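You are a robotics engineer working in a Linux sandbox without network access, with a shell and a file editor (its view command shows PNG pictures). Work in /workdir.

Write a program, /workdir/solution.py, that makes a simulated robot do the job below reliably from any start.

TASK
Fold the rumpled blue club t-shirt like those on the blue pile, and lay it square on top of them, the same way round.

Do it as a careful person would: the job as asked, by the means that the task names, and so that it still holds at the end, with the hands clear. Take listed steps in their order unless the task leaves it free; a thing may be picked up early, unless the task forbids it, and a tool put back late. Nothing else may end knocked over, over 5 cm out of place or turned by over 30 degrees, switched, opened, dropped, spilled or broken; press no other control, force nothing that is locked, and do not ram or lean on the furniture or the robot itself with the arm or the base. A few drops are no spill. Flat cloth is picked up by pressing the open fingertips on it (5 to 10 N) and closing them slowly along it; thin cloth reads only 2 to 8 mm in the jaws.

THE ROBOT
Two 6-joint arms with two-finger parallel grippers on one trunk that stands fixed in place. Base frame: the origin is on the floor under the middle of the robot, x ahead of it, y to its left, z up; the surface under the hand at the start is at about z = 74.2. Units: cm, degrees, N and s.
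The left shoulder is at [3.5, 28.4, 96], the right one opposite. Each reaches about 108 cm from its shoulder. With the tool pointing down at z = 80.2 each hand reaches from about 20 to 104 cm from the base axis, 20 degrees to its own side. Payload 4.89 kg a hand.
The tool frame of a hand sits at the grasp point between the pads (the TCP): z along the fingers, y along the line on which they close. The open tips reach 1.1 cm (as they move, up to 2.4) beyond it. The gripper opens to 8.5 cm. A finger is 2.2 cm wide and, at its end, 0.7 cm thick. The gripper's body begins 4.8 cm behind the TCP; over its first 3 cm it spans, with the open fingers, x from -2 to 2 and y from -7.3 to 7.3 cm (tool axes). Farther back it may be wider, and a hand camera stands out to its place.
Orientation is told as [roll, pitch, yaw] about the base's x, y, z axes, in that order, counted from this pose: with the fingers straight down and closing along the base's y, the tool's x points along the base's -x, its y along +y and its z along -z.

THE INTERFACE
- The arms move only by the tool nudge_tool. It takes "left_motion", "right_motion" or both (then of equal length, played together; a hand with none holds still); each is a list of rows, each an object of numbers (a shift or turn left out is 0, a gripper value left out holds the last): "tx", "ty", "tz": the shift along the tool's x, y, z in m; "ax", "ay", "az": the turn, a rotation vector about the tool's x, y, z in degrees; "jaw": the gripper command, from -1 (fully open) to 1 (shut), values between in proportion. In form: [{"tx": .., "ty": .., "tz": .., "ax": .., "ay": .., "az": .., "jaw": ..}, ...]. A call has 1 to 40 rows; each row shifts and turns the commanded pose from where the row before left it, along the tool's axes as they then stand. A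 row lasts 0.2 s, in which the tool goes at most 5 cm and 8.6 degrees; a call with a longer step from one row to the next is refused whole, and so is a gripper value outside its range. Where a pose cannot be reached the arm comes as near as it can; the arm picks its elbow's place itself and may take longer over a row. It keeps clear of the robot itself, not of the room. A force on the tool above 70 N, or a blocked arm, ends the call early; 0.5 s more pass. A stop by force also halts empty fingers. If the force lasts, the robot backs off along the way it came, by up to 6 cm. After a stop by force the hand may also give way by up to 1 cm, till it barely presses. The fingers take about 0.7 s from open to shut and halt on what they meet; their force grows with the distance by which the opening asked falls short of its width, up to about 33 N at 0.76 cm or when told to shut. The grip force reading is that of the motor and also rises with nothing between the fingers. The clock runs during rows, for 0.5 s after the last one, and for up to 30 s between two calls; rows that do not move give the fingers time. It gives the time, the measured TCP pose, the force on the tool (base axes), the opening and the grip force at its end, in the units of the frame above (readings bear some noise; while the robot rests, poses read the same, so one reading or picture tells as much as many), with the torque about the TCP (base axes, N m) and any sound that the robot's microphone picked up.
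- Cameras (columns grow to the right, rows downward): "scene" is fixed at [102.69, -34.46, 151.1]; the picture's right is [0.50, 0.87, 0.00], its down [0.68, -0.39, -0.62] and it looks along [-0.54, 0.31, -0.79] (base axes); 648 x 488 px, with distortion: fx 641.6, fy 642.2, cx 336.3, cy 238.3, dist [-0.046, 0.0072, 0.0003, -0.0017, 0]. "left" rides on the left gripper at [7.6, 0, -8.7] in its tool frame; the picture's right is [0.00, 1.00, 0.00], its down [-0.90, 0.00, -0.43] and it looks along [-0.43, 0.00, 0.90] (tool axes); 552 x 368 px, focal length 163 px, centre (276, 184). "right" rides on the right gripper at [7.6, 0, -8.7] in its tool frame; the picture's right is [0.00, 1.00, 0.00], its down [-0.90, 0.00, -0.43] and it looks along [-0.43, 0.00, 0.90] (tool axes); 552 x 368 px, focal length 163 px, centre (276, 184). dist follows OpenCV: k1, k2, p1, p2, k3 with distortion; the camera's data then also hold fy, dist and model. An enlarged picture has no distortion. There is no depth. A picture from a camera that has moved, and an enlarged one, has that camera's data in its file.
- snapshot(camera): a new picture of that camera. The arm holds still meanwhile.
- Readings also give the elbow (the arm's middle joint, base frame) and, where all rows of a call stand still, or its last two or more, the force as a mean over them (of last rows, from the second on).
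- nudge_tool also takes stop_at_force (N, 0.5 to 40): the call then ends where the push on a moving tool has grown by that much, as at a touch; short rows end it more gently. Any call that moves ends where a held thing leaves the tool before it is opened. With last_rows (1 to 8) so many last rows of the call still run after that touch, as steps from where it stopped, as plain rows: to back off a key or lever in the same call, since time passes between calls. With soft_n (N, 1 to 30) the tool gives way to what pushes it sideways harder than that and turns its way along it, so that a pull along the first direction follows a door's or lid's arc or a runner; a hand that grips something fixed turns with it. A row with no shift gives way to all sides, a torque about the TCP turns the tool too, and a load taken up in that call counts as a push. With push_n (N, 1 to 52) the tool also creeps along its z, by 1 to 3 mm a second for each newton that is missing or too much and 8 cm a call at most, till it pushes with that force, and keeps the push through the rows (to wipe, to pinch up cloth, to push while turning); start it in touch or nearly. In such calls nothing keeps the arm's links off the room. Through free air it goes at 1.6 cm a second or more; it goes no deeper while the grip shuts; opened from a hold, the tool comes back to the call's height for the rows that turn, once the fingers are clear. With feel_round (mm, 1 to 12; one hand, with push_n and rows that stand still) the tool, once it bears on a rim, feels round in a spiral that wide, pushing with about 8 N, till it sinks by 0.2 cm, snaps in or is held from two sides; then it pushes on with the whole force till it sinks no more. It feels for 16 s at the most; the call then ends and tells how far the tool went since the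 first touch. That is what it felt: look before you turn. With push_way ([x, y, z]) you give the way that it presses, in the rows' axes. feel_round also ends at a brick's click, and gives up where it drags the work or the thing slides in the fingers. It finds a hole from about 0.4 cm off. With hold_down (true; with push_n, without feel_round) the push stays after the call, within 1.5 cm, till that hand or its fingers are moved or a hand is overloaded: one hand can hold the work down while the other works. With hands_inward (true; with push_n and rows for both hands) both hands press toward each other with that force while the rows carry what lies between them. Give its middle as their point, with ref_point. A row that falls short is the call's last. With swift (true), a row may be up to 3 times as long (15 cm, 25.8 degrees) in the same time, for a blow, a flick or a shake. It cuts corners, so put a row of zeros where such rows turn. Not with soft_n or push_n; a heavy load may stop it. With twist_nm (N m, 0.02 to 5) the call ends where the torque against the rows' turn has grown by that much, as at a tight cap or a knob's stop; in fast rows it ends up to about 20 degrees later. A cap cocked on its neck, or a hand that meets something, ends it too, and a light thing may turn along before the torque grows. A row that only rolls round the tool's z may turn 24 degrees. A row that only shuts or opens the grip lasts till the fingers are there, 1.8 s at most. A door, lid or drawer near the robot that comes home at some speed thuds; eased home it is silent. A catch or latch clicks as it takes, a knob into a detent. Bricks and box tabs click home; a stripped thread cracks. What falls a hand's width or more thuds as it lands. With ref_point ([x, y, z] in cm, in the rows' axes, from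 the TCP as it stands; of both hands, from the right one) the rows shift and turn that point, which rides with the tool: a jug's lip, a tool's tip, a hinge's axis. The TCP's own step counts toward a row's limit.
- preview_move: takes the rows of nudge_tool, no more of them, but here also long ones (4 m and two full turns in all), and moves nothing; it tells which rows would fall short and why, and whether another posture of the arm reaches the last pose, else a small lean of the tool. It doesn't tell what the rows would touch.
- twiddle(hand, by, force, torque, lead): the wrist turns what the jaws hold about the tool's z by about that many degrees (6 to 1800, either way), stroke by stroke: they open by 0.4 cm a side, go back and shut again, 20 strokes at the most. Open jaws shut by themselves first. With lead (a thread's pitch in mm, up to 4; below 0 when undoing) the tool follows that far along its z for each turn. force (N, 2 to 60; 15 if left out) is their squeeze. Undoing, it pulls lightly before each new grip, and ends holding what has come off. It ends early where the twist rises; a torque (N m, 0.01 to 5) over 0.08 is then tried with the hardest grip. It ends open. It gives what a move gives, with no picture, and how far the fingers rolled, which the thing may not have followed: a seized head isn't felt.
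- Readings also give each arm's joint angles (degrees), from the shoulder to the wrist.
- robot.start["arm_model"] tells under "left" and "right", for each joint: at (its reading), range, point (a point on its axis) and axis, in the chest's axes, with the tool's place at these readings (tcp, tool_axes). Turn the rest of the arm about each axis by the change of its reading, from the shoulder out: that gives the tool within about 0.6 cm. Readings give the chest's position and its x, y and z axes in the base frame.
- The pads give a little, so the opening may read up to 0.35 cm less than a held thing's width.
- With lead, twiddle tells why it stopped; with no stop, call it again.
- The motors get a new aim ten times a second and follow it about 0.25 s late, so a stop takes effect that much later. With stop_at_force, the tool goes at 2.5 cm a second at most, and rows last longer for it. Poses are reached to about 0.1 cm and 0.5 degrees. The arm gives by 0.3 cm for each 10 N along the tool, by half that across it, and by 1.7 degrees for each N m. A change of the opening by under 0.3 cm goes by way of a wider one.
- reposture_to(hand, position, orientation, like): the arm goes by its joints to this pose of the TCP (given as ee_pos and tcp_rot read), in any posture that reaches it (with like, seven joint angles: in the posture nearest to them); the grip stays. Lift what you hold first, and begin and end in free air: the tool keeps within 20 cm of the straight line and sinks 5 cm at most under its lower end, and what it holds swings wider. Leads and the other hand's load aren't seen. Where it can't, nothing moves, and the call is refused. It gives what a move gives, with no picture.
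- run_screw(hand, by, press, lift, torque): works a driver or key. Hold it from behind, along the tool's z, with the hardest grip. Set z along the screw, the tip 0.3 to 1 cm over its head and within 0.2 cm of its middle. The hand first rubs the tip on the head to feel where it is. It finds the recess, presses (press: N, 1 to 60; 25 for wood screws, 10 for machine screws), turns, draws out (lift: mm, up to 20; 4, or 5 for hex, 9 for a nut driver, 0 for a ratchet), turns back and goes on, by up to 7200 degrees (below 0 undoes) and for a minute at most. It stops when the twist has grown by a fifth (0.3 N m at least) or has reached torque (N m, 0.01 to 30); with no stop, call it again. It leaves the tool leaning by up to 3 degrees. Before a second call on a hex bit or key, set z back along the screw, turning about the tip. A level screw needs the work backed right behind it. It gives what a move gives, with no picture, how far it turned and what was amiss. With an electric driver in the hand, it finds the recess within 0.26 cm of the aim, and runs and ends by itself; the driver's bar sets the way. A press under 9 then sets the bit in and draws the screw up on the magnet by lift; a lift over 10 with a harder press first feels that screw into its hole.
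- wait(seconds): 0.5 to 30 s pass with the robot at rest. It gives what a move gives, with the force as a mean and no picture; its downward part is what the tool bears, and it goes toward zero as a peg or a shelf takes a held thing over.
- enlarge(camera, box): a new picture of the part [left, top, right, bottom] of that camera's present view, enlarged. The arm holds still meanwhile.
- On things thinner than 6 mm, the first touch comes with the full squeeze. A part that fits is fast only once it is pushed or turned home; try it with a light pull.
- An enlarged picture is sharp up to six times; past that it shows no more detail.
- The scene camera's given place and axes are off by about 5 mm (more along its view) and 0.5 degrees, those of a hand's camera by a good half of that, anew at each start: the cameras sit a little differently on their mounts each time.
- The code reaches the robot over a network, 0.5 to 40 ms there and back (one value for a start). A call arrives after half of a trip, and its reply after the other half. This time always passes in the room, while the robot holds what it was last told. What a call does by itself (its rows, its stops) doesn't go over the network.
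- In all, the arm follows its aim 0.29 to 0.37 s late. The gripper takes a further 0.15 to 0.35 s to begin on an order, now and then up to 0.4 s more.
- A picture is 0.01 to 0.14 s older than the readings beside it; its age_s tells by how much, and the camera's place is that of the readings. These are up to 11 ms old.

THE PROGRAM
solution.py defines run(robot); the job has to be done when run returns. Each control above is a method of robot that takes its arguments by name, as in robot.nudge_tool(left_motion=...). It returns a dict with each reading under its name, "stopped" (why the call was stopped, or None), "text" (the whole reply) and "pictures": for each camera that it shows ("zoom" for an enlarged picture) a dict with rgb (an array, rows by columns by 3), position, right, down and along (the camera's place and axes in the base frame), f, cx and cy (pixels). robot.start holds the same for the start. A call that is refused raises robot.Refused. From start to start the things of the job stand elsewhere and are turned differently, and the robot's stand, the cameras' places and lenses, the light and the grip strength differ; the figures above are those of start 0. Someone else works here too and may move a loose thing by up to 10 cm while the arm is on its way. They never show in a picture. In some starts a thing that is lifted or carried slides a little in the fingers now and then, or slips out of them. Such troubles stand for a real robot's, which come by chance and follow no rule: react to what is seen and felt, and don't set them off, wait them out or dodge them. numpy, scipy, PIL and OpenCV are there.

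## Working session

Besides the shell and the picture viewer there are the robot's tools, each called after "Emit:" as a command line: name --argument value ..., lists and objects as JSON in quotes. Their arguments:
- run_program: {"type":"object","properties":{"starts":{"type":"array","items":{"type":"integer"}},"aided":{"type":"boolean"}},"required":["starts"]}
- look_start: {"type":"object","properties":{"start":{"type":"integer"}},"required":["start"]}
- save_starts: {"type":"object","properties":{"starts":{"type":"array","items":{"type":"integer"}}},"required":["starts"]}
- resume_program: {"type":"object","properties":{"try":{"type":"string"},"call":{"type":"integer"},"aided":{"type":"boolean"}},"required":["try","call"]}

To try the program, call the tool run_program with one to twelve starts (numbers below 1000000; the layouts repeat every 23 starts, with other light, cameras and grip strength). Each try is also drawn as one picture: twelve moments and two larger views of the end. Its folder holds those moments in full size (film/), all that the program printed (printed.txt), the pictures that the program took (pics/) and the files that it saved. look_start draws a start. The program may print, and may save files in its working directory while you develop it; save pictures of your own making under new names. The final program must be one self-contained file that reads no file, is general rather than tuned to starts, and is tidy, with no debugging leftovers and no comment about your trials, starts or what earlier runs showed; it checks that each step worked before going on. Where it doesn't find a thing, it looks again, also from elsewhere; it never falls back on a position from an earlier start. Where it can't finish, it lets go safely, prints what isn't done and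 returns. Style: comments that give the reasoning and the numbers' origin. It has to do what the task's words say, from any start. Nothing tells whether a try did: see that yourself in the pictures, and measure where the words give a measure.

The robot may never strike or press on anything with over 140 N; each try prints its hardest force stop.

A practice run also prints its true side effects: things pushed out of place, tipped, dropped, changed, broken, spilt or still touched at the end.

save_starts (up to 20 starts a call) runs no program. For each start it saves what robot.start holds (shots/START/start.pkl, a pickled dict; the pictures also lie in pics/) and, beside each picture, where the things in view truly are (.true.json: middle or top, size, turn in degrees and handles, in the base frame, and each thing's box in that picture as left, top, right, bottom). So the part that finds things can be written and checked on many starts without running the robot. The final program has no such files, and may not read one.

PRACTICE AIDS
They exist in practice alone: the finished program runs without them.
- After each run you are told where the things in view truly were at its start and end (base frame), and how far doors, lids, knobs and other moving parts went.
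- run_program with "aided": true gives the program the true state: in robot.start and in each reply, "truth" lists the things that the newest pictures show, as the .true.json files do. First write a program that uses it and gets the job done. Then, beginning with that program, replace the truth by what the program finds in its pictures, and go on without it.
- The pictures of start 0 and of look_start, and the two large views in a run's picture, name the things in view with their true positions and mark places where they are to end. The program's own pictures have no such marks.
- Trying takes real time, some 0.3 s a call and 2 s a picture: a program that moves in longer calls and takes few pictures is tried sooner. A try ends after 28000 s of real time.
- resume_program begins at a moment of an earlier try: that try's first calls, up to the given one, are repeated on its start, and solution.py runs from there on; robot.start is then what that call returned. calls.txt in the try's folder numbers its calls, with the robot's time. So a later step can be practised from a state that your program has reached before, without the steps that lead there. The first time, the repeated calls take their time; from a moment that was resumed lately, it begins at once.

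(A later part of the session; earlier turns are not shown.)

```bash
cd /workdir && cat src/d_shirt.py src/e_bench.py
```

```text
# ---------------------------------------------------------------- the shirt
# The pattern was measured in pictures of the shirt lying flat. Its origin is the shirt's middle,
# with x towards the collar and y across.

NECK, HEM, FLANK = 22.0, -22.0, 15.5
HALF = np.array([(20.5, 0), (20.9, 3), (NECK, 5.3), (18.2, 12.3), (12.5, 23), (3.8, 19.2),
                 (4.6, FLANK), (HEM, FLANK)])
PRINT = vec(6.0, 0)         # middle of the train and its lettering
PRINT_AREA = 98.0
CREASE = 9.3                # the shirts on the pile are folded this far from the middle line
PACK = vec(22.9, 18.9)      # their length and width


def both_sides(half):
    return np.vstack([half, half[::-1] * [1, -1]])


class Shape(Chart):
    """A polygon with its distance field and evenly spaced points along its edge."""

    def __init__(self, polygon):
        super().__init__(polygon.min(0) - 15, polygon.max(0) + 15, 4)
        self.mask = self.fill(polygon)
        self.field = self.outside(self.mask)
        self.edge = self.outline(self.mask)[::5]

    def distance(self, points):
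        return self.read(self.field, points)


PATTERN = Shape(both_sides(HALF))
PACKED = Shape(both_sides(np.vstack([HALF[:3], (19.8, CREASE), (NECK - PACK[0], CREASE)])))


def with_print(view, blue):
    """The cloth with its print filled in, and the print alone. The print's widest part is
    5 cm across; pale bays that open to the outside are table, not print."""
    light = view.pale | view.yellow
    pad = 4 * view.scale
    closed = morph(np.pad(blue, pad), cv2.MORPH_CLOSE, 2.8 * view.scale)[pad:-pad, pad:-pad]
    closed = ndimage.binary_fill_holes(closed)
    table = light & ~morph(closed, cv2.MORPH_DILATE, view.scale)
    table = ndimage.binary_dilation(table, np.ones((3, 3)), 3 * view.scale, light)
    marks = light & closed & ~table
    return ndimage.binary_fill_holes(morph(blue | marks, cv2.MORPH_CLOSE, 1)), marks


class Cloth:
    """One patch of blue cloth in a view; it may go on where the view is `hidden`."""

    def __init__(self, view, mask, marks, hidden):
        self.view, self.mask, self.marks = view, mask, marks & mask
        self.points = view.points()[mask]
        self.area = mask.sum() / view.scale ** 2
        self.print_area = self.marks.sum() / view.scale ** 2
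        self.edge = view.outline(mask)[::int(0.8 * view.scale)]
        self.field = view.outside(mask)
        self.lenient_field = view.outside(mask | hidden)
        self.true_edge = self.edge[view.read(self.lenient_field, self.edge) > -0.4]

    def distance(self, points):
        return self.view.read(self.field, points)

    def missing(self, points):
        """How far these points are from any place where the cloth may be."""
        return np.maximum(self.view.read(self.lenient_field, points), 0)

    def print_middle(self):
        return self.view.points()[self.marks].mean(0)

    def near(self, point, radius):
        return self.points[length(self.points - point) < radius]

    def tips(self):
        """Corners that stick out, as (corner, place to pinch it, sharpness from 0 to 1)."""
        found = []
        for corner in hull(self.edge):
            share = len(self.near(corner, 5)) / (np.pi * (5 * self.view.scale) ** 2)
            found.append((corner, self.near(corner, 3.2).mean(0), 1 - 2 * share))
        tips = []
        for tip in sorted(found, key=lambda tip: -tip[2]):
            if all(length(tip[0] - other[0]) > 5 for other in tips):
                tips.append(tip)
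        return tips

    def seams(self):
        """How strongly each place looks like the edge of an upper layer: a thin dark line."""
        plain = morph(self.mask & self.view.blue, cv2.MORPH_ERODE, 0.7 * self.view.scale)
        shade = self.view.shade
        dip = cv2.morphologyEx(shade, cv2.MORPH_BLACKHAT, disc(0.9 * self.view.scale))
        return np.where(plain, dip - np.median(dip[plain]), 0)


def cloths(view, hidden=None):
    """The patches of blue cloth in the view that could be a shirt, largest first."""
    hidden = np.zeros(view.shape, bool) if hidden is None else hidden
    mask, marks = with_print(view, view.blue & ~hidden)
    mask = morph(mask, cv2.MORPH_OPEN, 0.4 * view.scale)
    return [Cloth(view, patch, marks, hidden) for patch in view.patches(mask, 120)]


class Pose2:
    """Where the pattern lies on the table."""

    def __init__(self, angle, middle):
        self.angle, self.middle = angle, np.asarray(middle, float)

    def place(self, points):
        return self.middle + turned(np.asarray(points, float), self.angle)

    def pattern(self, points):
        return turned(points - self.middle, -self.angle)


def settle(residuals, guess, scale=1.0):
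    """Least squares that takes little notice of crumpled corners."""
    return optimize.least_squares(residuals, guess, loss="cauchy", f_scale=scale, max_nfev=25,
                                  xtol=1e-3, ftol=1e-3)


def misfit(residuals):
    return float(np.sqrt(np.mean(np.minimum(np.abs(residuals), 4) ** 2)))


def fit_pack(cloth):
    """The pose of a folded shirt in this patch, and how far its outline is off, in cm."""
    anchor = cloth.print_middle()
    edge = cloth.edge[length(cloth.edge - anchor) < 21]

    def residuals(p):
        pose = Pose2(p[0], p[1:])
        return np.r_[PACKED.distance(pose.pattern(edge)), cloth.missing(pose.place(PACKED.edge))]

    guesses = [vec(a, *(anchor - turned(PRINT, a))) for a in range(0, 360, 10)]
    best = settle(residuals, min(guesses, key=lambda p: misfit(residuals(p))))
    # Other cloth may lie against one side, so the worst third does not count.
    return Pose2(best.x[0], best.x[1:]), np.percentile(np.abs(best.fun), 67)


class Fold(Pose2):
    """The pattern with one straight fold. Its middle lies by the pose; whatever is more than
    `offset` out in the direction `way` is folded over or under as a flap."""

    def __init__(self, p):
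        super().__init__(p[0], p[1:3])
        self.way, self.offset = heading(p[3]), p[4]
        self.misfit, self.face_up, self.flap_on_top = np.inf, None, None

    def beyond(self, points):
        return points @ self.way - self.offset

    def mirrored(self, points):
        return points - 2 * self.beyond(points)[..., None] * self.way

    def folded(self, points):
        points = np.asarray(points, float)
        return np.where(self.beyond(points)[..., None] > 0, self.mirrored(points), points)

    def where(self, points):
        return self.place(self.folded(points))

    def distance(self, points):
        points = self.pattern(points)
        layers = np.minimum(PATTERN.distance(points), PATTERN.distance(self.mirrored(points)))
        return np.maximum(layers, self.beyond(points))

    def clearance(self, points):
        """How far these points of the pattern lie from the other layer; below 0 they overlap."""
        return PATTERN.distance(self.mirrored(np.atleast_2d(points)))


class FoldLibrary:
    """Coarse silhouettes of all single folds, each with its fold along the raster's first row."""

    def __init__(self):
        self.cells = grid(np.arange(0.5, 48), np.arange(-29.5, 30))     # depth, along
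        self.lines = [(a, c) for a in range(0, 360, 5)
                      for c in np.arange(0.5, (both_sides(HALF) @ heading(a)).max() + 1, 1.5)]
        self.masks = np.zeros((len(self.lines), len(self.cells)), np.uint8)
        for mask, (angle, offset) in zip(self.masks, self.lines):
            for sign in (-1, 1):
                points = turned(self.cells * [sign, 1] + [offset, 0], angle)
                cells = np.clip(np.rint(PATTERN.cells(points)).astype(int), 0,
                                np.array(PATTERN.shape) - 1)
                mask |= PATTERN.mask[cells[:, 0], cells[:, 1]]

    def guesses(self, cloth, count):
        """The best matches, trying each long straight side of the patch as the fold."""
        outline = cv2.approxPolyDP(np.float32(hull(cloth.edge)), 1.2, True)[:, 0].astype(float)
        sides = sorted(zip(outline, np.roll(outline, -1, 0)), key=lambda s: -length(s[1] - s[0]))
        centre, masks, found = cloth.points.mean(0), np.float32(self.masks), []
        for start, end in sides[:5]:
            out = unit(across(end - start))
            out *= np.sign(out @ (start - centre))
            foot = centre + out * np.percentile((cloth.points - centre) @ out, 99.5)
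            feet = foot + np.arange(-10, 11)[:, None] * across(out)
            spread = turned(self.cells * [-1, 1], bearing(out))
            seen = np.float32(cloth.distance(feet[:, None] + spread) < 0)
            shared = masks @ seen.T
            match = shared / (masks.sum(1)[:, None] + cloth.area - shared)
            for k in np.argsort(-match.max(1))[:40]:
                angle, offset = self.lines[k]
                middle = feet[np.argmax(match[k])] - offset * out
                found.append((match[k].max(), vec(bearing(out) - angle, *middle, angle, offset)))
        chosen = []
        for _, p in sorted(found, key=lambda f: -f[0]):
            if all(abs(wrap(p[0] - q[0])) > 12 or length(p[1:3] - q[1:3]) > 4
                   or abs(wrap(p[3] - q[3])) > 20 for q in chosen):
                chosen.append(p)
        return chosen[:count]


def fit_fold(cloth, library):
    """The singly folded patterns that match the patch, best first."""
    def residuals(p):
        fold = Fold(p)
        return np.r_[fold.distance(cloth.true_edge), cloth.missing(fold.where(PATTERN.edge))]

    folds = []
    for guess in library.guesses(cloth, 8):
        result = settle(residuals, guess)
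        fold = Fold(result.x)
        fold.misfit = misfit(result.fun)
        judge_layers(fold, cloth)
        folds.append(fold)
    return sorted(folds, key=lambda fold: fold.misfit + fold.doubt)


def judge_layers(fold, cloth):
    """Decide from the print and from the layers' edges which layer is on top and which shows
    its front; `doubt` tells how badly even the best reading agrees with the print."""
    view = cloth.view
    ink = PRINT + grid(np.arange(-5, 5.5), np.arange(-5.5, 6))
    near_print = morph(cloth.marks, cv2.MORPH_DILATE, 1.2 * view.scale)
    seen = view.read(near_print, fold.where(ink)) > 0.5
    stray = 0.0
    if cloth.print_area:
        marks = view.points()[cloth.marks][::5]
        stray = cloth.print_area * np.mean(length(marks[:, None] - fold.where(ink)).min(1) > 2.5)
    seams = ndimage.maximum_filter(cloth.seams(), 2 * view.scale)
    inner = PATTERN.edge[(fold.clearance(PATTERN.edge) < -2)
                         & (cloth.distance(fold.where(PATTERN.edge)) < -1.5)]
    lines = []
    for flap in (False, True):
        points = inner[(fold.beyond(inner) > 0) == flap]
        lines.append(np.sum(np.clip(view.read(seams, fold.where(points)), 0, 0.3) - 0.15)
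                     if len(points) else 0.0)
    on_flap, bare = fold.beyond(ink) > 0, fold.clearance(ink) > 0
    readings = []
    for face_up, flap_on_top in itertools.product((False, True), repeat=2):
        shown = (on_flap != face_up) & ((on_flap == flap_on_top) | bare)
        wrong = np.sum(shown != seen) + stray
        readings.append((wrong - 3 * lines[flap_on_top], wrong, face_up, flap_on_top))
    _, wrong, fold.face_up, fold.flap_on_top = min(readings)
    fold.doubt = max(wrong - 20, 0) / 80


class Spread(Pose2):
    """The shirt face up, with either side open or tucked under. `creases` gives, for each
    tucked side (1 or -1), the crease's distance from the middle line at collar and hem."""

    def __init__(self, p, sides):
        super().__init__(p[0], p[1:3])
        self.creases = {side: p[3 + 2 * k:5 + 2 * k] for k, side in enumerate(sides)}
        self.misfit = np.inf

    def crease(self, side, x):
        at_collar, at_hem = self.creases.get(side, (40, 40))
        return at_hem + (at_collar - at_hem) * (x - HEM) / (NECK - HEM)

    def distance(self, points):
        points = self.pattern(points)
        x, y = points.T
        return np.max([PATTERN.distance(points), y - self.crease(1, x), -y - self.crease(-1, x)], 0)

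    def outline(self):
        x, y = PATTERN.edge.T
        return self.place(np.c_[x, np.clip(y, -self.crease(-1, x), self.crease(1, x))])


def fit_spread(cloth):
    """The face-up shirt that matches the patch best, or None if the whole print is not seen."""
    if not 0.75 * PRINT_AREA < cloth.print_area < 1.3 * PRINT_AREA:
        return None
    anchor, spreads = cloth.print_middle(), []
    for sides in ((), (1,), (-1,), (1, -1)):
        def residuals(p):
            spread = Spread(p, sides)
            return np.r_[spread.distance(cloth.true_edge), cloth.missing(spread.outline()),
                         np.tile(spread.place(PRINT) - anchor, 12)]

        guesses = [vec(a, *(anchor - turned(PRINT, a)), *[CREASE] * 2 * len(sides))
                   for a in range(0, 360, 6)]
        result = settle(residuals, min(guesses, key=lambda p: misfit(residuals(p))))
        spread = Spread(result.x, sides)
        spread.misfit = misfit(result.fun)
        if all(6 < crease.min() and crease.max() < FLANK - 2 for crease in spread.creases.values()):
            spreads.append(spread)
    return min(spreads, key=lambda spread: spread.misfit + 0.1 * len(spread.creases))
# ---------------------------------------------------------------- the work place

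RIM = 2.5                   # the table ends this far in front of the mat


def rectangle(points):
    """Middle, bearing of the short side, and short and long side of the least box round points."""
    middle, (a, b), angle = cv2.minAreaRect(np.float32(points))
    return vec(*middle), angle + (0 if a < b else 90), vec(min(a, b), max(a, b))


def find_mat(rig):
    """Lay the working frame on the mat: origin at its near left corner, x away from the robot.
    Returns the mat's far right corner and a view of the table round it."""
    views = [View(rig.camera(picture), vec(10, -110), vec(140, 110), TABLE, 2,
                  None if name == "scene" else CLEAR_ROWS)
             for name, picture in rig.robot.start["pictures"].items()]
    view, green = views[0], np.any([v.green for v in views], 0)
    elsewhere = [vec(70, 0), vec(60, -45), vec(60, 45)]
    for looks in range(7):
        patches = view.patches(morph(green, cv2.MORPH_CLOSE, 2), 80)
        if patches:
            middle, angle, size = rectangle(view.points()[patches[0]])
            middle = (rig.turn.T @ vec(*middle, 0) + rig.origin)[:2]
            angle = angle + bearing(rig.turn[0])
            angle += 180 * (heading(angle) @ middle < 0)
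            rig.set_frame(middle + turned(size * [-0.5, 0.5], angle), angle)
            rim = morph(patches[0], cv2.MORPH_DILATE, view.scale)
            rim_seen = view.seen[rim].all() and not (rim[[0, -1]].any() or rim[:, [0, -1]].any())
            if looks and rim_seen and size[0] > 35:
                return size * [1, -1]
            middle = size * [0.5, -0.5]
        elif elsewhere:
            rig.set_frame(vec(0, 0), 0)
            middle = elsewhere.pop(0)
        else:
            break
        view = look(rig, middle - [31, 50], middle + [31, 50], scale=4)
        green = view.green
    raise Stuck("the mat is not to be seen")


def bounds(points, margin):
    return points.min(0) - margin, points.max(0) + margin


class Bench:
    """The mat, the pile, and the free room on the table."""

    def __init__(self, rig):
        self.rig = rig
        self.far = find_mat(rig)
        self.mat = corners(vec(0, self.far[1]), vec(self.far[0], 0))
        self.around = vec(-5, self.far[1] - 25), vec(self.far[0] + 20, 32)
        self.pile = self.find_pile(None)
        self.expected = self.around
        heap = self.find_shirt()
        self.chart = Chart(self.around[0] - 30, self.around[1] + 30, 1)
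        # Free are the mat, a narrow rim round it, and the spot where the shirt lay.
        self.room = np.minimum(self.chart.outside(self.chart.fill(self.mat)) - 1.5,
                               self.chart.outside(self.chart.fill(hull(heap.edge))) - 2)
        for arm in rig.arms.values():
            arm.ground = self.ground
        self.heap = heap

    def pile_outline(self, margin):
        return self.pile.place(corners(vec(NECK - PACK[0], -PACK[1] / 2) - margin,
                                       vec(NECK, PACK[1] / 2) + margin))

    def off_pile(self, points):
        inside = self.pile.pattern(points) - [NECK - PACK[0] / 2, 0]
        return np.max(np.abs(inside) - PACK / 2, -1)

    def ground(self, points):
        return np.where(self.off_pile(points) < 1.5, PILE_TOP, TABLE)

    def trespass(self, points):
        """How far these points lie outside the free room, or within a centimetre of the pile."""
        return np.maximum(np.maximum(self.chart.read(self.room, points), 1 - self.off_pile(points)), 0)

    def find_pile(self, place):
        """The pose of the pile's top shirt, measured from right above it."""
        for _ in range(4):
            close = place is not None
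            region = (place - 19, place + 19) if close else self.around
            view = look(self.rig, *region, PILE_TOP - 0.5, 6 if close else 4)
            printed = [c for c in cloths(view) if c.print_area > 0.5 * PRINT_AREA]
            fits = [fit_pack(cloth) for cloth in printed]
            if not fits:
                place = None
                continue
            pose, off = min(fits, key=lambda fit: fit[1])
            middle = pose.place([NECK - PACK[0] / 2, 0])
            dev("pile", middle, wrap(pose.angle), off)  # DEV
            if close and length(middle - place) < 4 and off < 1.0:
                return pose
            place = middle
        raise Stuck("the blue pile is not to be seen")

    def find_shirt(self):
        """The loose shirt, seen whole and from close by."""
        low, high = self.expected
        for _ in range(4):
            view = look(self.rig, low, high, TABLE + 0.5)
            off_table = view.points()[..., 0] < 0.3 - RIM
            found = cloths(view, view.hidden_by(self.pile_outline(1.0), PILE_TOP) | off_table)
            if not found:
                low, high = self.around
                continue
            cloth = found[0]
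            framed = morph(np.pad(view.seen, 1), cv2.MORPH_ERODE, 2)[1:-1, 1:-1]
            whole = not (cloth.mask & ~framed).any()
            low, high = bounds(cloth.edge, 6 if whole else 12)
            self.expected = low, high
            if whole and view.shape[1] < 100 * view.scale:
                return cloth
        raise Stuck("the shirt is not to be seen")
```

```bash
cd /workdir && cat src/f_holds.py src/g_hands.py src/dev_hooks.py
```

```text
# ---------------------------------------------------------------- where to hold and to lay

CARRY_REACH = 102.0         # from the first joint's axis, with the tool slanted outwards
UPRIGHT_REACH = 89.0
LEAST_REACH = 34.0


def strain(arm, points, limit):
    """A cost for wanting the hand at these points: mild when stretched, steep when too far."""
    distance = arm.distance(points)
    beyond = np.maximum(distance - limit, 0) + np.maximum(LEAST_REACH - distance, 0)
    return beyond ** 2 + 0.08 * np.maximum(distance - (limit - 10), 0)


def pinch_strain(bench, hand, points, lines):
    """The same for a pinch across a line; the tool can then slant only along that line."""
    arm = bench.rig.arms[hand]
    out = points - arm.root[:2]
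    along = np.abs(np.sum(out * lines, -1)) / length(out)
    off_table = np.maximum(1.5 - points[..., 0], 0)
    return (strain(arm, points, UPRIGHT_REACH + 2 + 9 * along)
            + bench.trespass(points) ** 2 + 0.5 * off_table ** 2)


def pinch_poses(arm, point, line, slack):
    """Poses that pinch at the point, with their costs, best first. The jaws close across the
    line give or take `slack` degrees, and stay level so that both fingertips bear."""
    options = grid(np.arange(-slack, slack + 1, 10), [0, 180], np.arange(-40, 41, 4))
    turn, flip, lean = options.T
    yaw = bearing(line) + turn + flip
    way, slant = heading(yaw), np.radians(lean)[:, None]
    # A slanted fingertip, 2.2 cm wide, touches with its trailing edge.
    place = point + way * 0.7 * np.tanh(4 * slant)
    poses = arm.unwound(np.c_[place, TABLE + 1.1 * np.abs(np.sin(slant)), yaw, way * lean[:, None]])
    cost = (np.abs(turn) / (slack + 10) * 3 + np.abs(lean) / 10
            + np.abs(poses[:, 3] - arm.facing(poses)) / 150)
    good = arm.fits(poses) & arm.fits(raised(poses, 2))
    order = np.argsort(cost[good])
    return poses[good][order], cost[good][order]


def choose_grips(rig, points, line, slack, ends):
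    """Pinch poses for the hands, with their cost, or None. `ends` tells for each hand where
    it will set the cloth down and how far it will have turned by then."""
    choices = {}
    for hand, point in points.items():
        arm = rig.arms[hand]
        poses, cost = pinch_poses(arm, point, line, slack)
        if not len(poses):
            return None
        end, turn = ends[hand]
        poses, cost = poses[::max(1, len(poses) // 40)], cost[::max(1, len(poses) // 40)]
        leans = np.arange(0, 50, 7)[:, None] * unit(end - arm.root[:2])
        for k, pose in enumerate(poses):
            down = np.c_[np.tile(vec(*end, TABLE + 1.5, pose[3] + turn), (len(leans), 1)), leans]
            cost[k] += 0 if arm.fits(down).any() else 6
        choices[hand] = poses, cost
    if len(points) == 1:
        poses, cost = choices[hand]
        return {hand: poses[np.argmin(cost)]}, cost.min()
    (left, left_cost), (right, right_cost) = choices["left"], choices["right"]
    i, j = grid(range(len(left)), range(len(right))).astype(int).T
    cost = np.where(rig.gap(left[i], right[j]) > 2, left_cost[i] + right_cost[j], np.inf)
    k = np.argmin(cost)
    return (dict(left=left[i[k]], right=right[j[k]]), cost[k]) if np.isfinite(cost[k]) else None


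class Lay:
    """Ways to trail a hanging cloth onto the table: the place where the hands end (their
    middle, for two) and the direction in which they move. Points of the cloth are given as
    (how far behind the hands, how far to the left of that direction)."""

    def __init__(self, ends, ways):
        self.ends, self.ways = ends, ways

    @staticmethod
    def anywhere(bearings):
        options = grid(np.arange(-1, 52, 1.5), np.arange(-54, 16, 1.5), bearings)
        return Lay(options[:, :2], heading(options[:, 2]))

    def place(self, points):
        points, ways = np.atleast_2d(points), self.ways[..., None, :]
        return self.ends[..., None, :] - points[:, :1] * ways + points[:, 1:] * across(ways)

    def some(self, which):
        return Lay(self.ends[which], self.ways[which])

    def spill(self, bench, outline):
        """A cost for cloth outside the free room. A little may hang over the front edge."""
        points = self.place(outline)
        overhang = np.maximum(-RIM - points[..., 0], 0)
        points[..., 0] = np.maximum(points[..., 0], 0)
        trespass = bench.trespass(points)
        return np.mean(4 * trespass ** 2 + 0.25 * overhang ** 2, -1) + trespass.max(-1) ** 2


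def pair_strain(bench, points):
    """The cost of pinching these pairs of points, with the hands shared out the better way."""
    line = points[:, 0] - points[:, 1]
    line /= length(line)[:, None]
    costs = [pinch_strain(bench, "left", points[:, k], line)
             + pinch_strain(bench, "right", points[:, 1 - k], line)
             + 30 * np.maximum(0.3 - sign * line[:, 1], 0) for k, sign in ((0, 1), (1, -1))]
    return np.minimum(*costs)


def plan_trail(bench, hand):
    """Where one hand trails the shirt so that both can then take it by the ends. Hung from a
    corner it forms a cone up to 50 cm long and about 22 cm wide."""
    arm = bench.rig.arms[hand]
    lays = Lay.anywhere(np.r_[30:131:10, 210:311:10])
    lays = lays.some((arm.distance(lays.ends) < CARRY_REACH) & (bench.trespass(lays.ends) == 0))
    cone = np.array([(depth, side * (2 + depth / 5)) for depth in range(0, 49, 8) for side in (-1, 1)])
    cost = (lays.spill(bench, cone) + strain(arm, lays.place([(0, 0), (46, 0)]), CARRY_REACH).sum(1)
            + 0.5 * sum(pair_strain(bench, lays.place([(1, 0), (45, side)])) for side in (-7, 7))
            + 0.5 * np.maximum(10 - lays.place([(0, 0), (46, 0)])[..., 0], 0).sum(1))
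    return lays.some(np.argmin(cost)), cost.min()


def plan_pair(bench, span, outward, outline, depth, later, weight=1.0):
    """Where two hands, `span` apart, trail the shirt away from the robot or towards it.
    `outline` and the pairs of points to be pinched `later` are given as (how far below the
    hands' line, how far towards the left hand); the bulk hangs `depth` deep."""
    flip = vec(1, 1 if outward else -1)
    lays = Lay.anywhere(np.arange(-35, 36, 5) + (0 if outward else 180))
    hands = np.array([(0, span / 2), (0, -span / 2)]) * flip
    arms = [bench.rig.arms[h] for h in HANDS]
    ends = lays.place(hands)
    near = np.max([arm.distance(ends[:, k]) for k, arm in enumerate(arms)], 0) < CARRY_REACH + 1.5
    lays = lays.some(near & (bench.trespass(ends).max(1) < 1))
    ends, starts = lays.place(hands), lays.place(hands + [depth, 0])
    cost = lays.spill(bench, outline * flip) + 0.01 * np.abs(wrap(2 * bearing(lays.ways)))
    for k, arm in enumerate(arms):
        cost += strain(arm, ends[:, k], CARRY_REACH)
        cost += 0.3 * np.maximum(arm.distance(starts[:, k]) - CARRY_REACH, 0) ** 2
    for pair in later:
        cost += weight * pair_strain(bench, lays.place(pair * flip))
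    return (lays.some(np.argmin(cost)), cost.min()) if len(cost) else (None, np.inf)


def hanging(left, right):
    """For the shirt held at these two points of the pattern: a function that gives other
    points as (how far below the hands' line, how far towards the left hand)."""
    middle, line = (left + right) / 2, unit(left - right)
    return lambda points: np.stack([np.abs((points - middle) @ across(line)),
                                    (points - middle) @ line], -1)
# ---------------------------------------------------------------- handling cloth

PRESS = 7.0         # N on the open fingertips; the task asks for 5 to 10
HELD = 0.1          # cm: cloth reads 0.2 to 0.8 in the jaws, empty jaws read 0


class Hands:
    """Pinching, carrying, trailing and letting go."""

    def __init__(self, rig):
        self.rig = rig
        self.holding = []

    def pinch(self, grips, opening):
        """Press the open fingertips on the cloth, close them along it, and lift a little."""
        rig = self.rig
        above = {h: rig.arms[h].reaching(raised(pose, 7)) for h, pose in grips.items()}
        rig.travel({h: above.get(h, rig.idle(h)) for h in HANDS}, opening)
        legs = lambda z, yaw=0, **more: dict(
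            {h: pose + vec(0, 0, z, yaw, 0, 0) for h, pose in grips.items()}, **more)
        mode = START % 3  # DEV
        if mode == 0:  # DEV
            self.go(legs(2), legs(0.6, step=1))  # DEV
            self.holding = list(grips)  # DEV
            self.go(legs(0.6, rows=4), legs(0.6, opening=0), push_n=PRESS)  # DEV
            self.go(legs(2.5, step=1.3))  # DEV
        else:  # DEV
            self.go(legs(2, -4), legs(0.05, -4, step=1))
            # The arm gives 0.03 cm a newton.
            grips = {h: raised(pose, 0.05 + np.clip(0.03 * (rig.force(h)[2] - PRESS), -0.25, 0.6))
                     for h, pose in grips.items()}
            self.holding = list(grips)
            ramp = [legs(0, opening=0.6, rows=4)] if mode == 1 else []
            self.go(legs(0, -4), *ramp, legs(0, 0 if mode == 1 else -4, opening=0), legs(2.5, step=1.3))
        self.check()

    def go(self, *legs, **options):
        stopped = self.rig.move(*legs, **options)
        if stopped:
            raise Mishap(stopped)

    def check(self):
        empty = [h for h in self.holding if self.rig.width(h) < HELD]
        if empty:
            raise Mishap(f"nothing in the {empty[0]} hand")

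    def places(self):
        return {h: self.rig.aim[h][:2] for h in self.holding}

    def waypoint(self, places, z, yaws):
        """Poses for the holding hands. What one of them cannot reach moves both alike."""
        shift = np.zeros(2)
        for _ in range(4):
            poses = {h: self.rig.arms[h].reaching(vec(*places[h] + shift, z, yaws[h], 0, 0))
                     for h in self.holding}
            missing = [poses[h][:2] - places[h] - shift for h in self.holding]
            if max(map(length, missing)) < 0.1:
                break
            shift += sum(missing)
        return poses

    def carry(self, stations, step=4.9):
        """Through stations (middle of the hands, height, turn since now), keeping the hands'
        distance. Long stretches are divided, so that a turn goes round and not across."""
        middle = np.mean(list(self.places().values()), 0)
        spokes = {h: place - middle for h, place in self.places().items()}
        yaws = {h: self.rig.aim[h][3] for h in self.holding}
        last = vec(*middle, self.rig.aim[self.holding[0]][2], 0)
        legs = []
        for station in stations:
            station = vec(*station[0], *station[1:])
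            pieces = int(max(length(station[:3] - last[:3]) / 19, abs(station[3] - last[3]) / 17)) + 1
            for x, y, z, turn in np.linspace(last, station, pieces + 1)[1:]:
                places = {h: vec(x, y) + turned(spoke, turn) for h, spoke in spokes.items()}
                legs.append(dict(self.waypoint(places, z, {h: yaws[h] + turn for h in yaws}), step=step))
            last = station
        self.go(*legs)
        self.check()

    def span(self):
        return length(self.rig.aim["left"][:2] - self.rig.aim["right"][:2])

    def line(self):
        return unit(self.rig.aim["left"][:2] - self.rig.aim["right"][:2])

    def stretch(self, most):
        """Draw the hands apart until the cloth between them is just taut."""
        rig = self.rig

        def apart(by):
            places = {h: rig.aim[h][:2] + side * by / 2 * self.line() for h, side in zip(HANDS, (1, -1))}
            return self.waypoint(places, rig.aim["left"][2], {h: rig.aim[h][3] for h in HANDS})

        if most - self.span() > 0.5:
            stopped = rig.move(apart(most - self.span()), stop_at_force=3)
            self.check()
            if stopped:
                self.go(apart(-1.0))
        dev("span", self.span())  # DEV

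    def trail(self, lay, depth, turn=0.0, floor=TABLE):
        """Lay the hanging cloth down by going forward as fast as down, so that it neither
        piles up nor slides, and pull the last few centimetres straight. Then let go."""
        path = [(depth + 4, depth + 2), (8, 6), (0, 1.2)]
        self.carry([(lay.place([back, 0])[0], floor + height, turn) for back, height in path])
        self.release(lay.ways)

    def release(self, way):
        """Open, and brush the pinched ridge outwards while rising."""
        rig, hands = self.rig, self.holding
        away = lambda by, z: {h: rig.arms[h].reaching(rig.aim[h] + vec(*by * way, z, 0, 0, 0))
                              for h in hands}
        legs = dict(away(0, 0), opening=3.5), away(1.5, 0.5), away(1.5, 8)
        self.holding = []
        self.go(*legs)
import os, re, time, pickle  # DEV
_t0 = time.time(); _n = [0]; START = int((re.search(r"start(\d+)", os.getcwd()) or [0, -1])[1])  # DEV
def dev(*a):  # DEV
    with open("log.txt", "a") as f: f.write(" ".join(str(np.round(x, 1).tolist() if isinstance(x, (np.ndarray, float)) else x) for x in a) + "\n")  # DEV
def dev_move(rig, hands, n, options):  # DEV
    r = rig.reading  # DEV
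    dev(f"   [{r['time_s']:6.1f} real {time.time() - _t0:5.0f}] n={n}", options or "", (r["stopped"] or "")[:90], *[x for h in hands for x in ("|", h[0], rig.measured(h), "err", length(rig.measured(h)[:3] - rig.aim[h][:3]), "F", rig.force(h), f"w{rig.width(h)} g{r[h + '_grasp_force']}")])  # DEV
def dev_view(view, camera):  # DEV
    _n[0] += 1  # DEV
    pickle.dump(dict(camera=camera, low=view.low, high=view.low + np.array(view.shape) / view.scale, z=view.z, scale=view.scale), open(f"v{_n[0]:02d}.pkl", "wb"))  # DEV
    cv2.imwrite(f"v{_n[0]:02d}.png", view.rgb[::-1, ::-1, ::-1]); dev("view", _n[0], "eye", view.eye)  # DEV
```

Emit:
run_program --starts '[0,18,7,10,11,23,3,12,1,19,5,14]'

```text
start 0: the program ran to its end; ended at 298 s after 104 calls; force stops 0; side effects: none; picture: runs/009_start0/film.png
truly, at the start (base frame, cm): blue club t-shirt middle [78.2, -9.6, 76.2]; folded blue t-shirt middle [50.0, -11.2, 77.1], turned -89.0 degrees; folded blue t-shirt middle [51.0, -10.8, 75.0], turned -91.0 degrees; yellow polishing cloth middle [89.4, -48.6, 75.7]
truly, at the end (base frame, cm): blue club t-shirt middle [62.9, -46.3, 74.7]

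start 18: the program ran to its end; ended at 188 s after 71 calls; force stops 0; side effects: none; picture: runs/009_start18/film.png
truly, at the start (base frame, cm): blue club t-shirt middle [70.8, -5.1, 76.2]; folded blue t-shirt middle [40.0, -1.3, 77.1], turned -89.0 degrees; yellow polishing cloth middle [79.4, -38.6, 75.7]; folded blue t-shirt middle [41.0, -0.8, 75.0], turned -91.0 degrees; red polishing cloth middle [77.8, -57.9, 76.1]
truly, at the end (base frame, cm): blue club t-shirt middle [48.5, -42.6, 75.0]; folded blue t-shirt middle [40.0, -1.3, 77.1], turned -89.0 degrees; folded blue t-shirt middle [41.0, -0.8, 75.0], turned -91.0 degrees; rail cleaner bottle middle [73.7, -74.8, 78.7], turned -90.0 degrees; red polishing cloth middle [77.9, -58.0, 76.1]; swab tube middle [73.7, -80.9, 78.2], turned -90.0 degrees
Not done: on the way: fell short

start 7: the program ran to its end; ended at 105 s after 36 calls; force stops 0; side effects: none; picture: runs/009_start7/film.png
truly, at the start (base frame, cm): blue club t-shirt middle [67.7, -8.4, 76.3]; yellow polishing cloth middle [79.4, -38.7, 75.7]; folded blue t-shirt middle [40.0, -1.3, 77.1], turned -89.0 degrees; folded blue t-shirt middle [41.0, -0.9, 75.0], turned -91.0 degrees; red polishing cloth middle [77.8, -58.0, 76.1]
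truly, at the end (base frame, cm): blue club t-shirt middle [48.1, -45.9, 74.7]; folded blue t-shirt middle [40.0, -1.3, 77.1], turned -89.0 degrees; folded blue t-shirt middle [41.0, -0.9, 75.0], turned -91.0 degrees; rail cleaner bottle middle [73.7, -74.8, 78.7], turned -90.0 degrees; swab tube middle [73.7, -80.9, 78.2], turned -90.0 degrees; red polishing cloth middle [77.8, -58.0, 76.1]
Not done: stopped in row 3 (left hand): the arm was blocked (arm near the other arm); the commanded pose is now the measured one

start 10: the program ran to its end; ended at 270 s after 93 calls; force stops 0; side effects: none; picture: runs/009_start10/film.png
truly, at the start (base frame, cm): blue club t-shirt middle [74.1, -2.8, 76.2]; folded blue t-shirt middle [45.0, 3.7, 77.1], turned -89.0 degrees; folded blue t-shirt middle [46.0, 4.1, 75.0], turned -91.0 degrees; yellow polishing cloth middle [84.4, -33.7, 75.7]
truly, at the end (base frame, cm): blue club t-shirt middle [52.4, -41.9, 74.6]

start 11: the program ran to its end; ended at 283 s after 94 calls; force stops 0; side effects: none; picture: runs/009_start11/film.png
truly, at the start (base frame, cm): blue club t-shirt middle [75.2, -1.1, 76.2]; folded blue t-shirt middle [45.0, 3.7, 77.1], turned -89.0 degrees; folded blue t-shirt middle [46.0, 4.1, 75.0], turned -91.0 degrees
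truly, at the end (base frame, cm): blue club t-shirt middle [51.5, -39.1, 74.7]

start 23: the program ran to its end; ended at 142 s after 56 calls; force stops 0; side effects: club tee on the floor; picture: runs/009_start23/film.png
truly, at the start (base frame, cm): blue club t-shirt middle [78.2, -9.6, 76.2]; folded blue t-shirt middle [50.0, -11.2, 77.1], turned -89.0 degrees; folded blue t-shirt middle [51.0, -10.8, 75.0], turned -91.0 degrees; yellow polishing cloth middle [89.4, -48.6, 75.7]
truly, at the end (base frame, cm): blue club t-shirt middle [39.6, -41.4, 1.0]
Not done: stopped in row 4 (left hand): the arm was blocked (arm near the other arm); the commanded pose is now the measured one

start 3: the program ran to its end; ended at 286 s after 103 calls; force stops 0; side effects: none; picture: runs/009_start3/film.png
truly, at the start (base frame, cm): blue club t-shirt middle [79.1, 20.0, 76.2]; folded blue t-shirt middle [53.9, 2.6, 77.1], turned -44.0 degrees; folded blue t-shirt middle [54.3, 3.6, 75.0], turned -46.0 degrees
truly, at the end (base frame, cm): blue club t-shirt middle [78.0, -19.1, 74.6]

start 12: the program ran to its end; ended at 241 s after 92 calls; force stops 0; side effects: none; picture: runs/009_start12/film.png
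truly, at the start (base frame, cm): blue club t-shirt middle [73.8, 13.6, 76.3]; door lever middle [78.5, 73.1, 102.1], turned to -0.0 degrees (shut 0.0, open 40.0); folded blue t-shirt middle [50.4, -0.9, 77.1], turned -44.0 degrees; folded blue t-shirt middle [50.8, 0.1, 75.0], turned -46.0 degrees
truly, at the end (base frame, cm): blue club t-shirt middle [51.7, 0.2, 80.5]; folded blue t-shirt middle [50.4, -0.9, 77.1], turned -44.0 degrees; folded blue t-shirt middle [50.8, 0.1, 75.0], turned -46.0 degrees; door middle [58.1, 93.5, 99.9], turned to 0.0 degrees (shut 0.0, open 100.0); door lever middle [78.5, 73.1, 102.1], turned to -0.0 degrees (shut 0.0, open 40.0)
truly, parts that move: door lever turns from 0 (shut) to 40 (open) degrees: -0 at the start, -0 to -0 on the way, -0 at the end; door turns from 0 (shut) to 100 (open) degrees: 0 at the start, 0 to 0 on the way, 0 at the end

start 1: the program ran to its end; ended at 272 s after 92 calls; force stops 0; side effects: none; picture: runs/009_start1/film.png
truly, at the start (base frame, cm): blue club t-shirt middle [70.5, 15.1, 76.2]; folded blue t-shirt middle [50.4, -0.9, 77.1], turned -44.0 degrees; folded blue t-shirt middle [50.8, 0.1, 75.0], turned -46.0 degrees
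truly, at the end (base frame, cm): blue club t-shirt middle [51.8, 1.0, 79.9]; folded blue t-shirt middle [50.4, -0.9, 77.1], turned -44.0 degrees; folded blue t-shirt middle [50.8, 0.1, 75.0], turned -46.0 degrees; door middle [58.1, 93.5, 99.9], turned to 0.0 degrees (shut 0.0, open 100.0); door lever middle [78.5, 73.1, 102.1], turned to -0.0 degrees (shut 0.0, open 40.0)
truly, parts that move: door turns from 0 (shut) to 100 (open) degrees: 0 at the start, 0 to 0 on the way, 0 at the end; door lever turns from 0 (shut) to 40 (open) degrees: -0 at the start, -0 to -0 on the way, -0 at the end

start 19: the program ran to its end; ended at 274 s after 91 calls; force stops 0; side effects: none; picture: runs/009_start19/film.png
truly, at the start (base frame, cm): blue club t-shirt middle [72.8, 36.7, 76.2]; folded blue t-shirt middle [50.4, 13.2, 77.1], turned -44.0 degrees; folded blue t-shirt middle [50.8, 14.2, 75.0], turned -46.0 degrees
truly, at the end (base frame, cm): blue club t-shirt middle [74.0, -14.7, 75.7]; folded blue t-shirt middle [50.4, 13.2, 77.1], turned -44.0 degrees; yellow polishing cloth middle [104.7, 14.6, 75.7]; folded blue t-shirt middle [50.8, 14.2, 75.0], turned -46.0 degrees
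truly, parts that move: door lever turns from 0 (shut) to 40 (open) degrees: -0 at the start, -0 to -0 on the way, -0 at the end

start 5: the program ran to its end; ended at 260 s after 94 calls; force stops 0; side effects: none; picture: runs/009_start5/film.png
truly, at the start (base frame, cm): blue club t-shirt middle [77.8, 27.5, 76.2]; folded blue t-shirt middle [57.5, 6.2, 77.1], turned -44.0 degrees; folded blue t-shirt middle [57.9, 7.2, 75.0], turned -46.0 degrees
truly, at the end (base frame, cm): blue club t-shirt middle [81.3, -16.0, 74.3]

start 14: the program ran to its end; ended at 245 s after 85 calls; force stops 0; side effects: none; picture: runs/009_start14/film.png
truly, at the start (base frame, cm): blue club t-shirt middle [75.4, 31.8, 76.2]; folded blue t-shirt middle [53.9, 9.7, 77.1], turned -44.0 degrees; folded blue t-shirt middle [54.3, 10.7, 75.0], turned -46.0 degrees
truly, at the end (base frame, cm): blue club t-shirt middle [57.6, 13.4, 79.9]; folded blue t-shirt middle [53.9, 9.7, 77.1], turned -44.0 degrees; folded blue t-shirt middle [54.3, 10.7, 75.0], turned -46.0 degrees
```

```bash
cd /workdir && for s in 0 18 7 10 11 23 3 12 1 19 5 14; do echo "=== $s mode $((s%3))"; grep -v '^   \[\|^view\|^  flank\|^pile' runs/009_start$s/log.txt | cut -c1-170; done; cat dev/grid.py
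```

```text
=== 0 mode 0
STATE 5 A362 P0
tip right [39.1, -1.5, 74.2, 86.3, 0.0, 0.0] -18.8
STEP trail
STATE 6 A471 P0
STEP ends
span 44.1
STATE 7 A602 P0
tip right [35.3, -1.6, 74.2, -85.6, 0.0, -0.0] -35.1
STEP trail
STATE 9 A554 P0
STEP ends
span 48.2
STATE 10 A1087 P0 fold 0.41+0.0 up0
lay [-1.0, -28.5] 180.0
STEP flank
span 38.0
STATE 11 A1204 P0 fold 0.46+0.0 up0
lay [-1.0, -28.5] 180.0
STEP flank
span 36.3
STATE 12 A1222 P81 fold 0.74+0.1 up1 spread 1.69 
lay [-1.0, -28.5] 180.0
STEP flank
span 31.5
STATE 13 A1274 P104 fold 0.50+0.0 up1 spread 1.28 
tip right [-0.6, -10.6, 74.3, -45.7, -2.8, 2.9] -59.3
STEP trail
STATE 14 A803 P0 fold 1.27+0.0 up1
STEP ends
span 50.2
=== 18 mode 0
STATE 5 A354 P0
tip left [43.2, -6.8, 74.2, -75.2, 0.0, -0.0] -18.9
STEP trail
STATE 6 A442 P12
STEP ends
span 37.9
STATE 7 A682 P14 fold 1.44+0.0 up1
tip right [36.3, -35.7, 74.2, -69.2, 0.0, -0.0] -59.7
STEP trail
STATE 8 A570 P9
STEP ends
span 53.1
STATE 9 A831 P0 fold 0.75+0.0 up1
lay [41.0, -25.5] 0.0
STEP flank
span 38.0
STATE 11 A1259 P89 fold 0.92+0.0 up1 spread 1.66 
lay [2.0, -36.0] -165.0
STEP flank
span 24.3
MISHAP fell short
=== 7 mode 1
STATE 5 A363 P0
tip left [39.5, -10.3, 74.2, -73.2, 0.0, -0.0] -19.0
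STEP trail
STATE 6 A424 P1
STEP ends
span 37.3
STATE 7 A730 P14 fold 0.93+0.4 up0
lay [2.0, -37.5] -165.0
STEP flank
span 33.9
MISHAP fell short
=== 10 mode 1
STATE 5 A355 P0
tip right [38.5, -9.0, 74.2, 77.7, 0.0, 0.0] -18.8
STEP trail
STATE 6 A543 P0
STEP ends
span 44.4
STATE 7 A751 P0 fold 0.79+0.0 up0
lay [39.5, -31.5] 0.0
STEP flank
span 37.9
STATE 8 A1235 P81 fold 1.03+0.0 up1 spread 1.81 
lay [3.5, -36.0] -175.0
STEP flank
span 38.0
STATE 9 A1210 P71 fold 1.19+0.0 up1
lay [3.5, -36.0] -175.0
STEP flank
span 35.1
STATE 10 A1205 P66 fold 1.08+0.0 up1
tip right [29.7, -51.3, 74.2, -54.4, 0.0, -0.0] -59.8
STEP trail
STATE 11 A507 P86 spread 2.77 
STEP ends
span 48.3
STATE 12 A869 P42 fold 0.91+0.4 up1
lay [3.5, -36.0] -175.0
STEP flank
span 38.0
STATE 13 A1226 P67 fold 0.62+0.1 up1
lay [3.5, -36.0] -175.0
STEP flank
span 34.8
=== 11 mode 2
STATE 5 A360 P0
tip left [45.4, -7.7, 74.2, -69.3, 0.0, -0.0] -19.1
STEP trail
STATE 6 A428 P5
STEP ends
span 39.0
STATE 7 A693 P7 fold 1.52+0.0 up0
lay [39.5, -31.5] 0.0
STEP flank
span 38.1
STATE 8 A915 P0 fold 1.51+0.0 up0
lay [39.5, -27.0] 0.0
STEP flank
span 36.2
STATE 9 A1289 P87 fold 0.70+0.0 up1 spread 1.57 
lay [3.5, -36.0] -175.0
STEP flank
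span 38.0
STATE 10 A1293 P80 fold 0.72+0.0 up1 spread 1.70 
tip right [1.8, -49.2, 74.4, 36.1, -6.5, -4.7] -58.4
STEP trail
STATE 11 A613 P107 spread 1.94 [8.7 8.8]
STEP ends
span 51.0
STATE 12 A798 P89 fold 0.62+0.0 up1 spread 2.55 
lay [3.5, -36.0] -175.0
STEP flank
span 36.4
STATE 13 A1225 P64 fold 1.16+0.1 up1
lay [3.5, -36.0] -175.0
STEP flank
span 34.7
=== 23 mode 2
STATE 5 A351 P0
tip right [38.7, -1.2, 74.2, 87.6, 0.0, 0.0] -18.5
STEP trail
STATE 6 A525 P0
STEP ends
span 43.9
STATE 7 A563 P0
tip right [34.9, -2.2, 74.2, -85.3, 0.0, -0.0] -32.8
STEP trail
STATE 9 A525 P0
STEP ends
span 51.5
STATE 10 A927 P0 fold 0.33+0.0 up0
lay [35.0, -16.5] 15.0
STEP flank
span 36.5
MISHAP fell short
=== 3 mode 0
STATE 6 A371 P0
tip left [37.5, -7.7, 74.2, -102.4, -0.0, -0.0] -19.2
STEP trail
STATE 7 A470 P0
STEP ends
span 43.6
STATE 8 A749 P1 fold 1.13+0.0 up0
lay [32.0, -16.5] 15.0
STEP flank
span 34.2
STATE 9 A1291 P0 fold 0.34+0.0 up0
lay [32.0, -16.5] 15.0
STEP flank
span 29.8
STATE 10 A1192 P62 fold 1.05+0.1 up1
lay [-1.0, -22.5] 180.0
STEP flank
span 34.9
STATE 11 A1344 P99 fold 0.27+0.0 up1 spread 0.65 
  tuck 1 [3.0, -1.5, 0.0] 1.0 1.0
  tuck -1 [3.0, 0.0, -6.0] 5.6 0.2
STEP tuck
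STATE 12 A1034 P106 fold 0.61+0.0 up1 spread 2.10 
lay [-1.0, -22.5] 180.0
STEP flank
span 34.7
STATE 13 A1293 P95 fold 0.44+0.0 up1 spread 1.02 
  tuck 1 [5.0, -3.0, 0.0] 1.5 0.6
  tuck -1 [3.0, 0.0, -6.0] 10.5 False
STEP tuck
STATE 14 A1014 P94 fold 0.88+0.0 up1 spread 2.12 
lay [-1.0, -22.5] 180.0
STEP flank
span 36.1
=== 12 mode 0
STATE 5 A357 P0
tip left [34.9, -9.1, 74.2, -106.0, -0.0, -0.0] -19.2
STEP trail
STATE 6 A402 P0
STEP ends
span 45.1
MISHAP nothing in the left hand
STATE 8 A458 P19
tip right [35.9, -42.7, 74.6, -44.9, 14.2, -14.1] -29.5
STEP trail
STATE 9 A534 P0
STEP ends
span 53.0
STATE 11 A955 P0 fold 0.54+0.0 up0
lay [32.0, -16.5] 15.0
STEP flank
span 33.6
STATE 12 A1283 P91 fold 0.31+0.0 up1 spread 0.43 
  tuck 1 [6.0, -3.0, 3.0] 1.1 0.5
  tuck -1 [5.0, -3.0, 0.0] 7.1 0.3
STEP tuck
STATE 13 A1067 P98 fold 0.59+0.0 up1 spread 0.58 [9.8 8.5]
  tuck -1 [0.0, 0.0, 0.0] 0.0 0.3
STEP tuck
STATE 14 A761 P91 fold 1.14+0.8 up1 spread 0.57 [ 8.4 10.8] [10.   6.6]
STEP stack
=== 1 mode 1
STATE 6 A356 P0
tip left [36.2, -5.9, 74.2, -88.5, 0.0, -0.0] -19.0
STEP trail
STATE 7 A477 P0
STEP ends
span 42.1
STATE 8 A493 P3
tip right [20.5, -46.2, 74.2, -102.2, -0.0, -0.0] -30.3
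STEP trail
STATE 9 A657 P17 fold 1.62+0.0 up0
STEP ends
span 53.1
STATE 10 A951 P0 fold 0.55+0.0 up1
lay [30.5, -16.5] 15.0
STEP flank
span 31.2
STATE 11 A1175 P97 fold 1.07+0.0 up1 spread 1.61 
lay [-1.0, -22.5] 180.0
STEP flank
span 31.3
STATE 12 A1317 P100 fold 0.39+0.0 up1 spread 0.88 
  tuck 1 [2.0, 0.0, 3.0] 0.6 0.4
  tuck -1 [0.0, 0.0, 0.0] 0.1 0.3
STEP tuck
STATE 13 A1145 P101 fold 0.36+0.0 up1 spread 0.37 [10.5  8.9]
  tuck 1 [0.0, 0.0, 0.0] 0.0 0.4
STEP tuck
STATE 14 A832 P103 fold 0.89+0.6 up1 spread 0.28 [ 9.1 10.9] [10.2  8.4]
STEP stack
=== 19 mode 1
STATE 6 A372 P0
tip left [46.9, -2.1, 74.2, -72.1, 0.0, -0.0] -19.7
MISHAP nothing in the left hand
STATE 7 A369 P0
tip left [51.4, 23.0, 74.2, -71.7, 0.0, -0.0] -17.8
STEP trail
STATE 8 A568 P0
STEP ends
span 49.8
STATE 9 A903 P0 fold 0.68+0.0 up0
lay [30.5, -31.5] -25.0
STEP flank
span 36.6
STATE 10 A1339 P104 fold 0.69+0.0 up1 spread 0.93 
  tuck 1 [0.0, 0.0, 0.0] 0.6 0.6
  tuck -1 [0.0, 0.0, 0.0] 0.7 1.5
STEP tuck
STATE 11 A966 P76 fold 0.87+0.1 up1 spread 1.87 
lay [30.5, -31.5] -25.0
STEP flank
span 36.3
STATE 12 A1235 P83 fold 0.59+0.1 up1 spread 1.73 
lay [-1.0, -24.0] 180.0
STEP flank
span 35.5
STATE 13 A1306 P98 fold 0.59+0.0 up1 spread 1.22 
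lay [-1.0, -24.0] 180.0
STEP flank
span 36.4
STATE 14 A1304 P94 fold 0.61+0.0 up1 spread 1.22 
tip right [23.9, -35.7, 74.2, -55.0, 0.0, -0.0] -59.9
STEP trail
=== 5 mode 2
STATE 6 A355 P0
tip left [44.8, -2.2, 74.2, -59.7, 0.0, -0.0] -18.8
STEP trail
STATE 7 A424 P0
STEP ends
span 43.0
STATE 8 A637 P0 fold 1.79+0.0 up0
tip right [29.0, -42.6, 74.8, -55.0, 18.3, -26.2] -29.4
STEP trail
STATE 9 A548 P1
STEP ends
span 49.1
STATE 11 A487 P0
tip right [22.0, -50.1, 74.7, -61.0, 13.6, -24.5] -27.9
STEP trail
STATE 12 A548 P0
STEP ends
span 52.9
STATE 14 A1041 P0 fold 0.47+0.0 up0
lay [30.5, -18.0] 10.0
STEP flank
span 37.9
STATE 15 A1223 P85 fold 0.39+0.0 up1 spread 0.68 
  tuck 1 [4.0, -1.5, 3.0] 17.7 2.1
  tuck -1 [5.0, -3.0, 0.0] 9.7 0.4
STEP tuck
STATE 16 A970 P85 fold 0.94+0.1 up1 spread 1.73 
lay [30.5, -18.0] 10.0
STEP flank
span 38.0
=== 14 mode 2
STATE 6 A361 P0
tip left [41.4, -2.7, 74.2, -82.7, 0.0, -0.0] -19.4
STEP trail
STATE 7 A464 P0
STEP ends
span 46.5
STATE 8 A800 P0 fold 0.83+0.0 up1
lay [32.0, -18.0] 10.0
STEP flank
span 36.5
STATE 9 A1263 P0 fold 0.60+0.0 up0
lay [32.0, -18.0] 10.0
STEP flank
span 30.3
STATE 10 A1202 P103 fold 0.70+0.0 up1 spread 1.89 
lay [-1.0, -19.5] 175.0
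STEP flank
span 35.8
STATE 11 A1320 P108 fold 0.39+0.0 up1 spread 0.47 
  tuck 1 [3.0, -1.5, 0.0] 10.6 1.5
  tuck -1 [5.0, 0.0, -9.0] 10.8 0.2
STEP tuck
STATE 12 A1159 P112 fold 0.41+0.0 up1 spread 0.41 [ 9.3 10. ]
  tuck 1 [0.0, 0.0, 0.0] 0.3 0.4
STEP tuck
STATE 13 A786 P105 fold 0.83+0.8 up1 spread 0.21 [9.1 8.3] [9.2 9.6]
STEP stack
# grid.py RUN GLOB W [starts...] : one row per start
import sys, glob, re, numpy as np, cv2
from PIL import Image
run, pat, W = sys.argv[1], sys.argv[2], int(sys.argv[3]); per=int(sys.argv[4]) if len(sys.argv)>4 else 1
ds=sorted(glob.glob(f'runs/{run}_start*'), key=lambda d:int(re.search(r'start(\d+)',d).group(1)))
if len(sys.argv)>5: ds=[d for s in sys.argv[5:] for d in ds if d.endswith('start'+s)]
rows=[]
for d in ds:
    fs=sorted(glob.glob(d+'/'+pat)); r=[]
    for f in fs:
        im=np.array(Image.open(f).convert('RGB')); im=cv2.resize(im,(W,int(im.shape[0]*W/im.shape[1])),interpolation=cv2.INTER_AREA)
        lab=d.split('start')[1]+' '+f.split('/')[-1][:-4]
        cv2.putText(im,lab,(4,14),0,0.45,(0,0,0),3);cv2.putText(im,lab,(4,14),0,0.45,(255,255,255),1); r.append(im)
    if r: H=max(a.shape[0] for a in r); rows.append(np.hstack([np.pad(a,((0,H-a.shape[0]),(0,0),(0,0))) for a in r]))
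w=max(r.shape[1] for r in rows); h=max(r.shape[0] for r in rows)
rows=[np.pad(r,((0,h-r.shape[0]+2),(0,w-r.shape[1]+4),(0,0))) for r in rows]
while len(rows)%per: rows.append(rows[0]*0)
Image.fromarray(np.vstack([np.hstack(rows[i:i+per]) for i in range(0,len(rows),per)])).save('dev/m.png')
```

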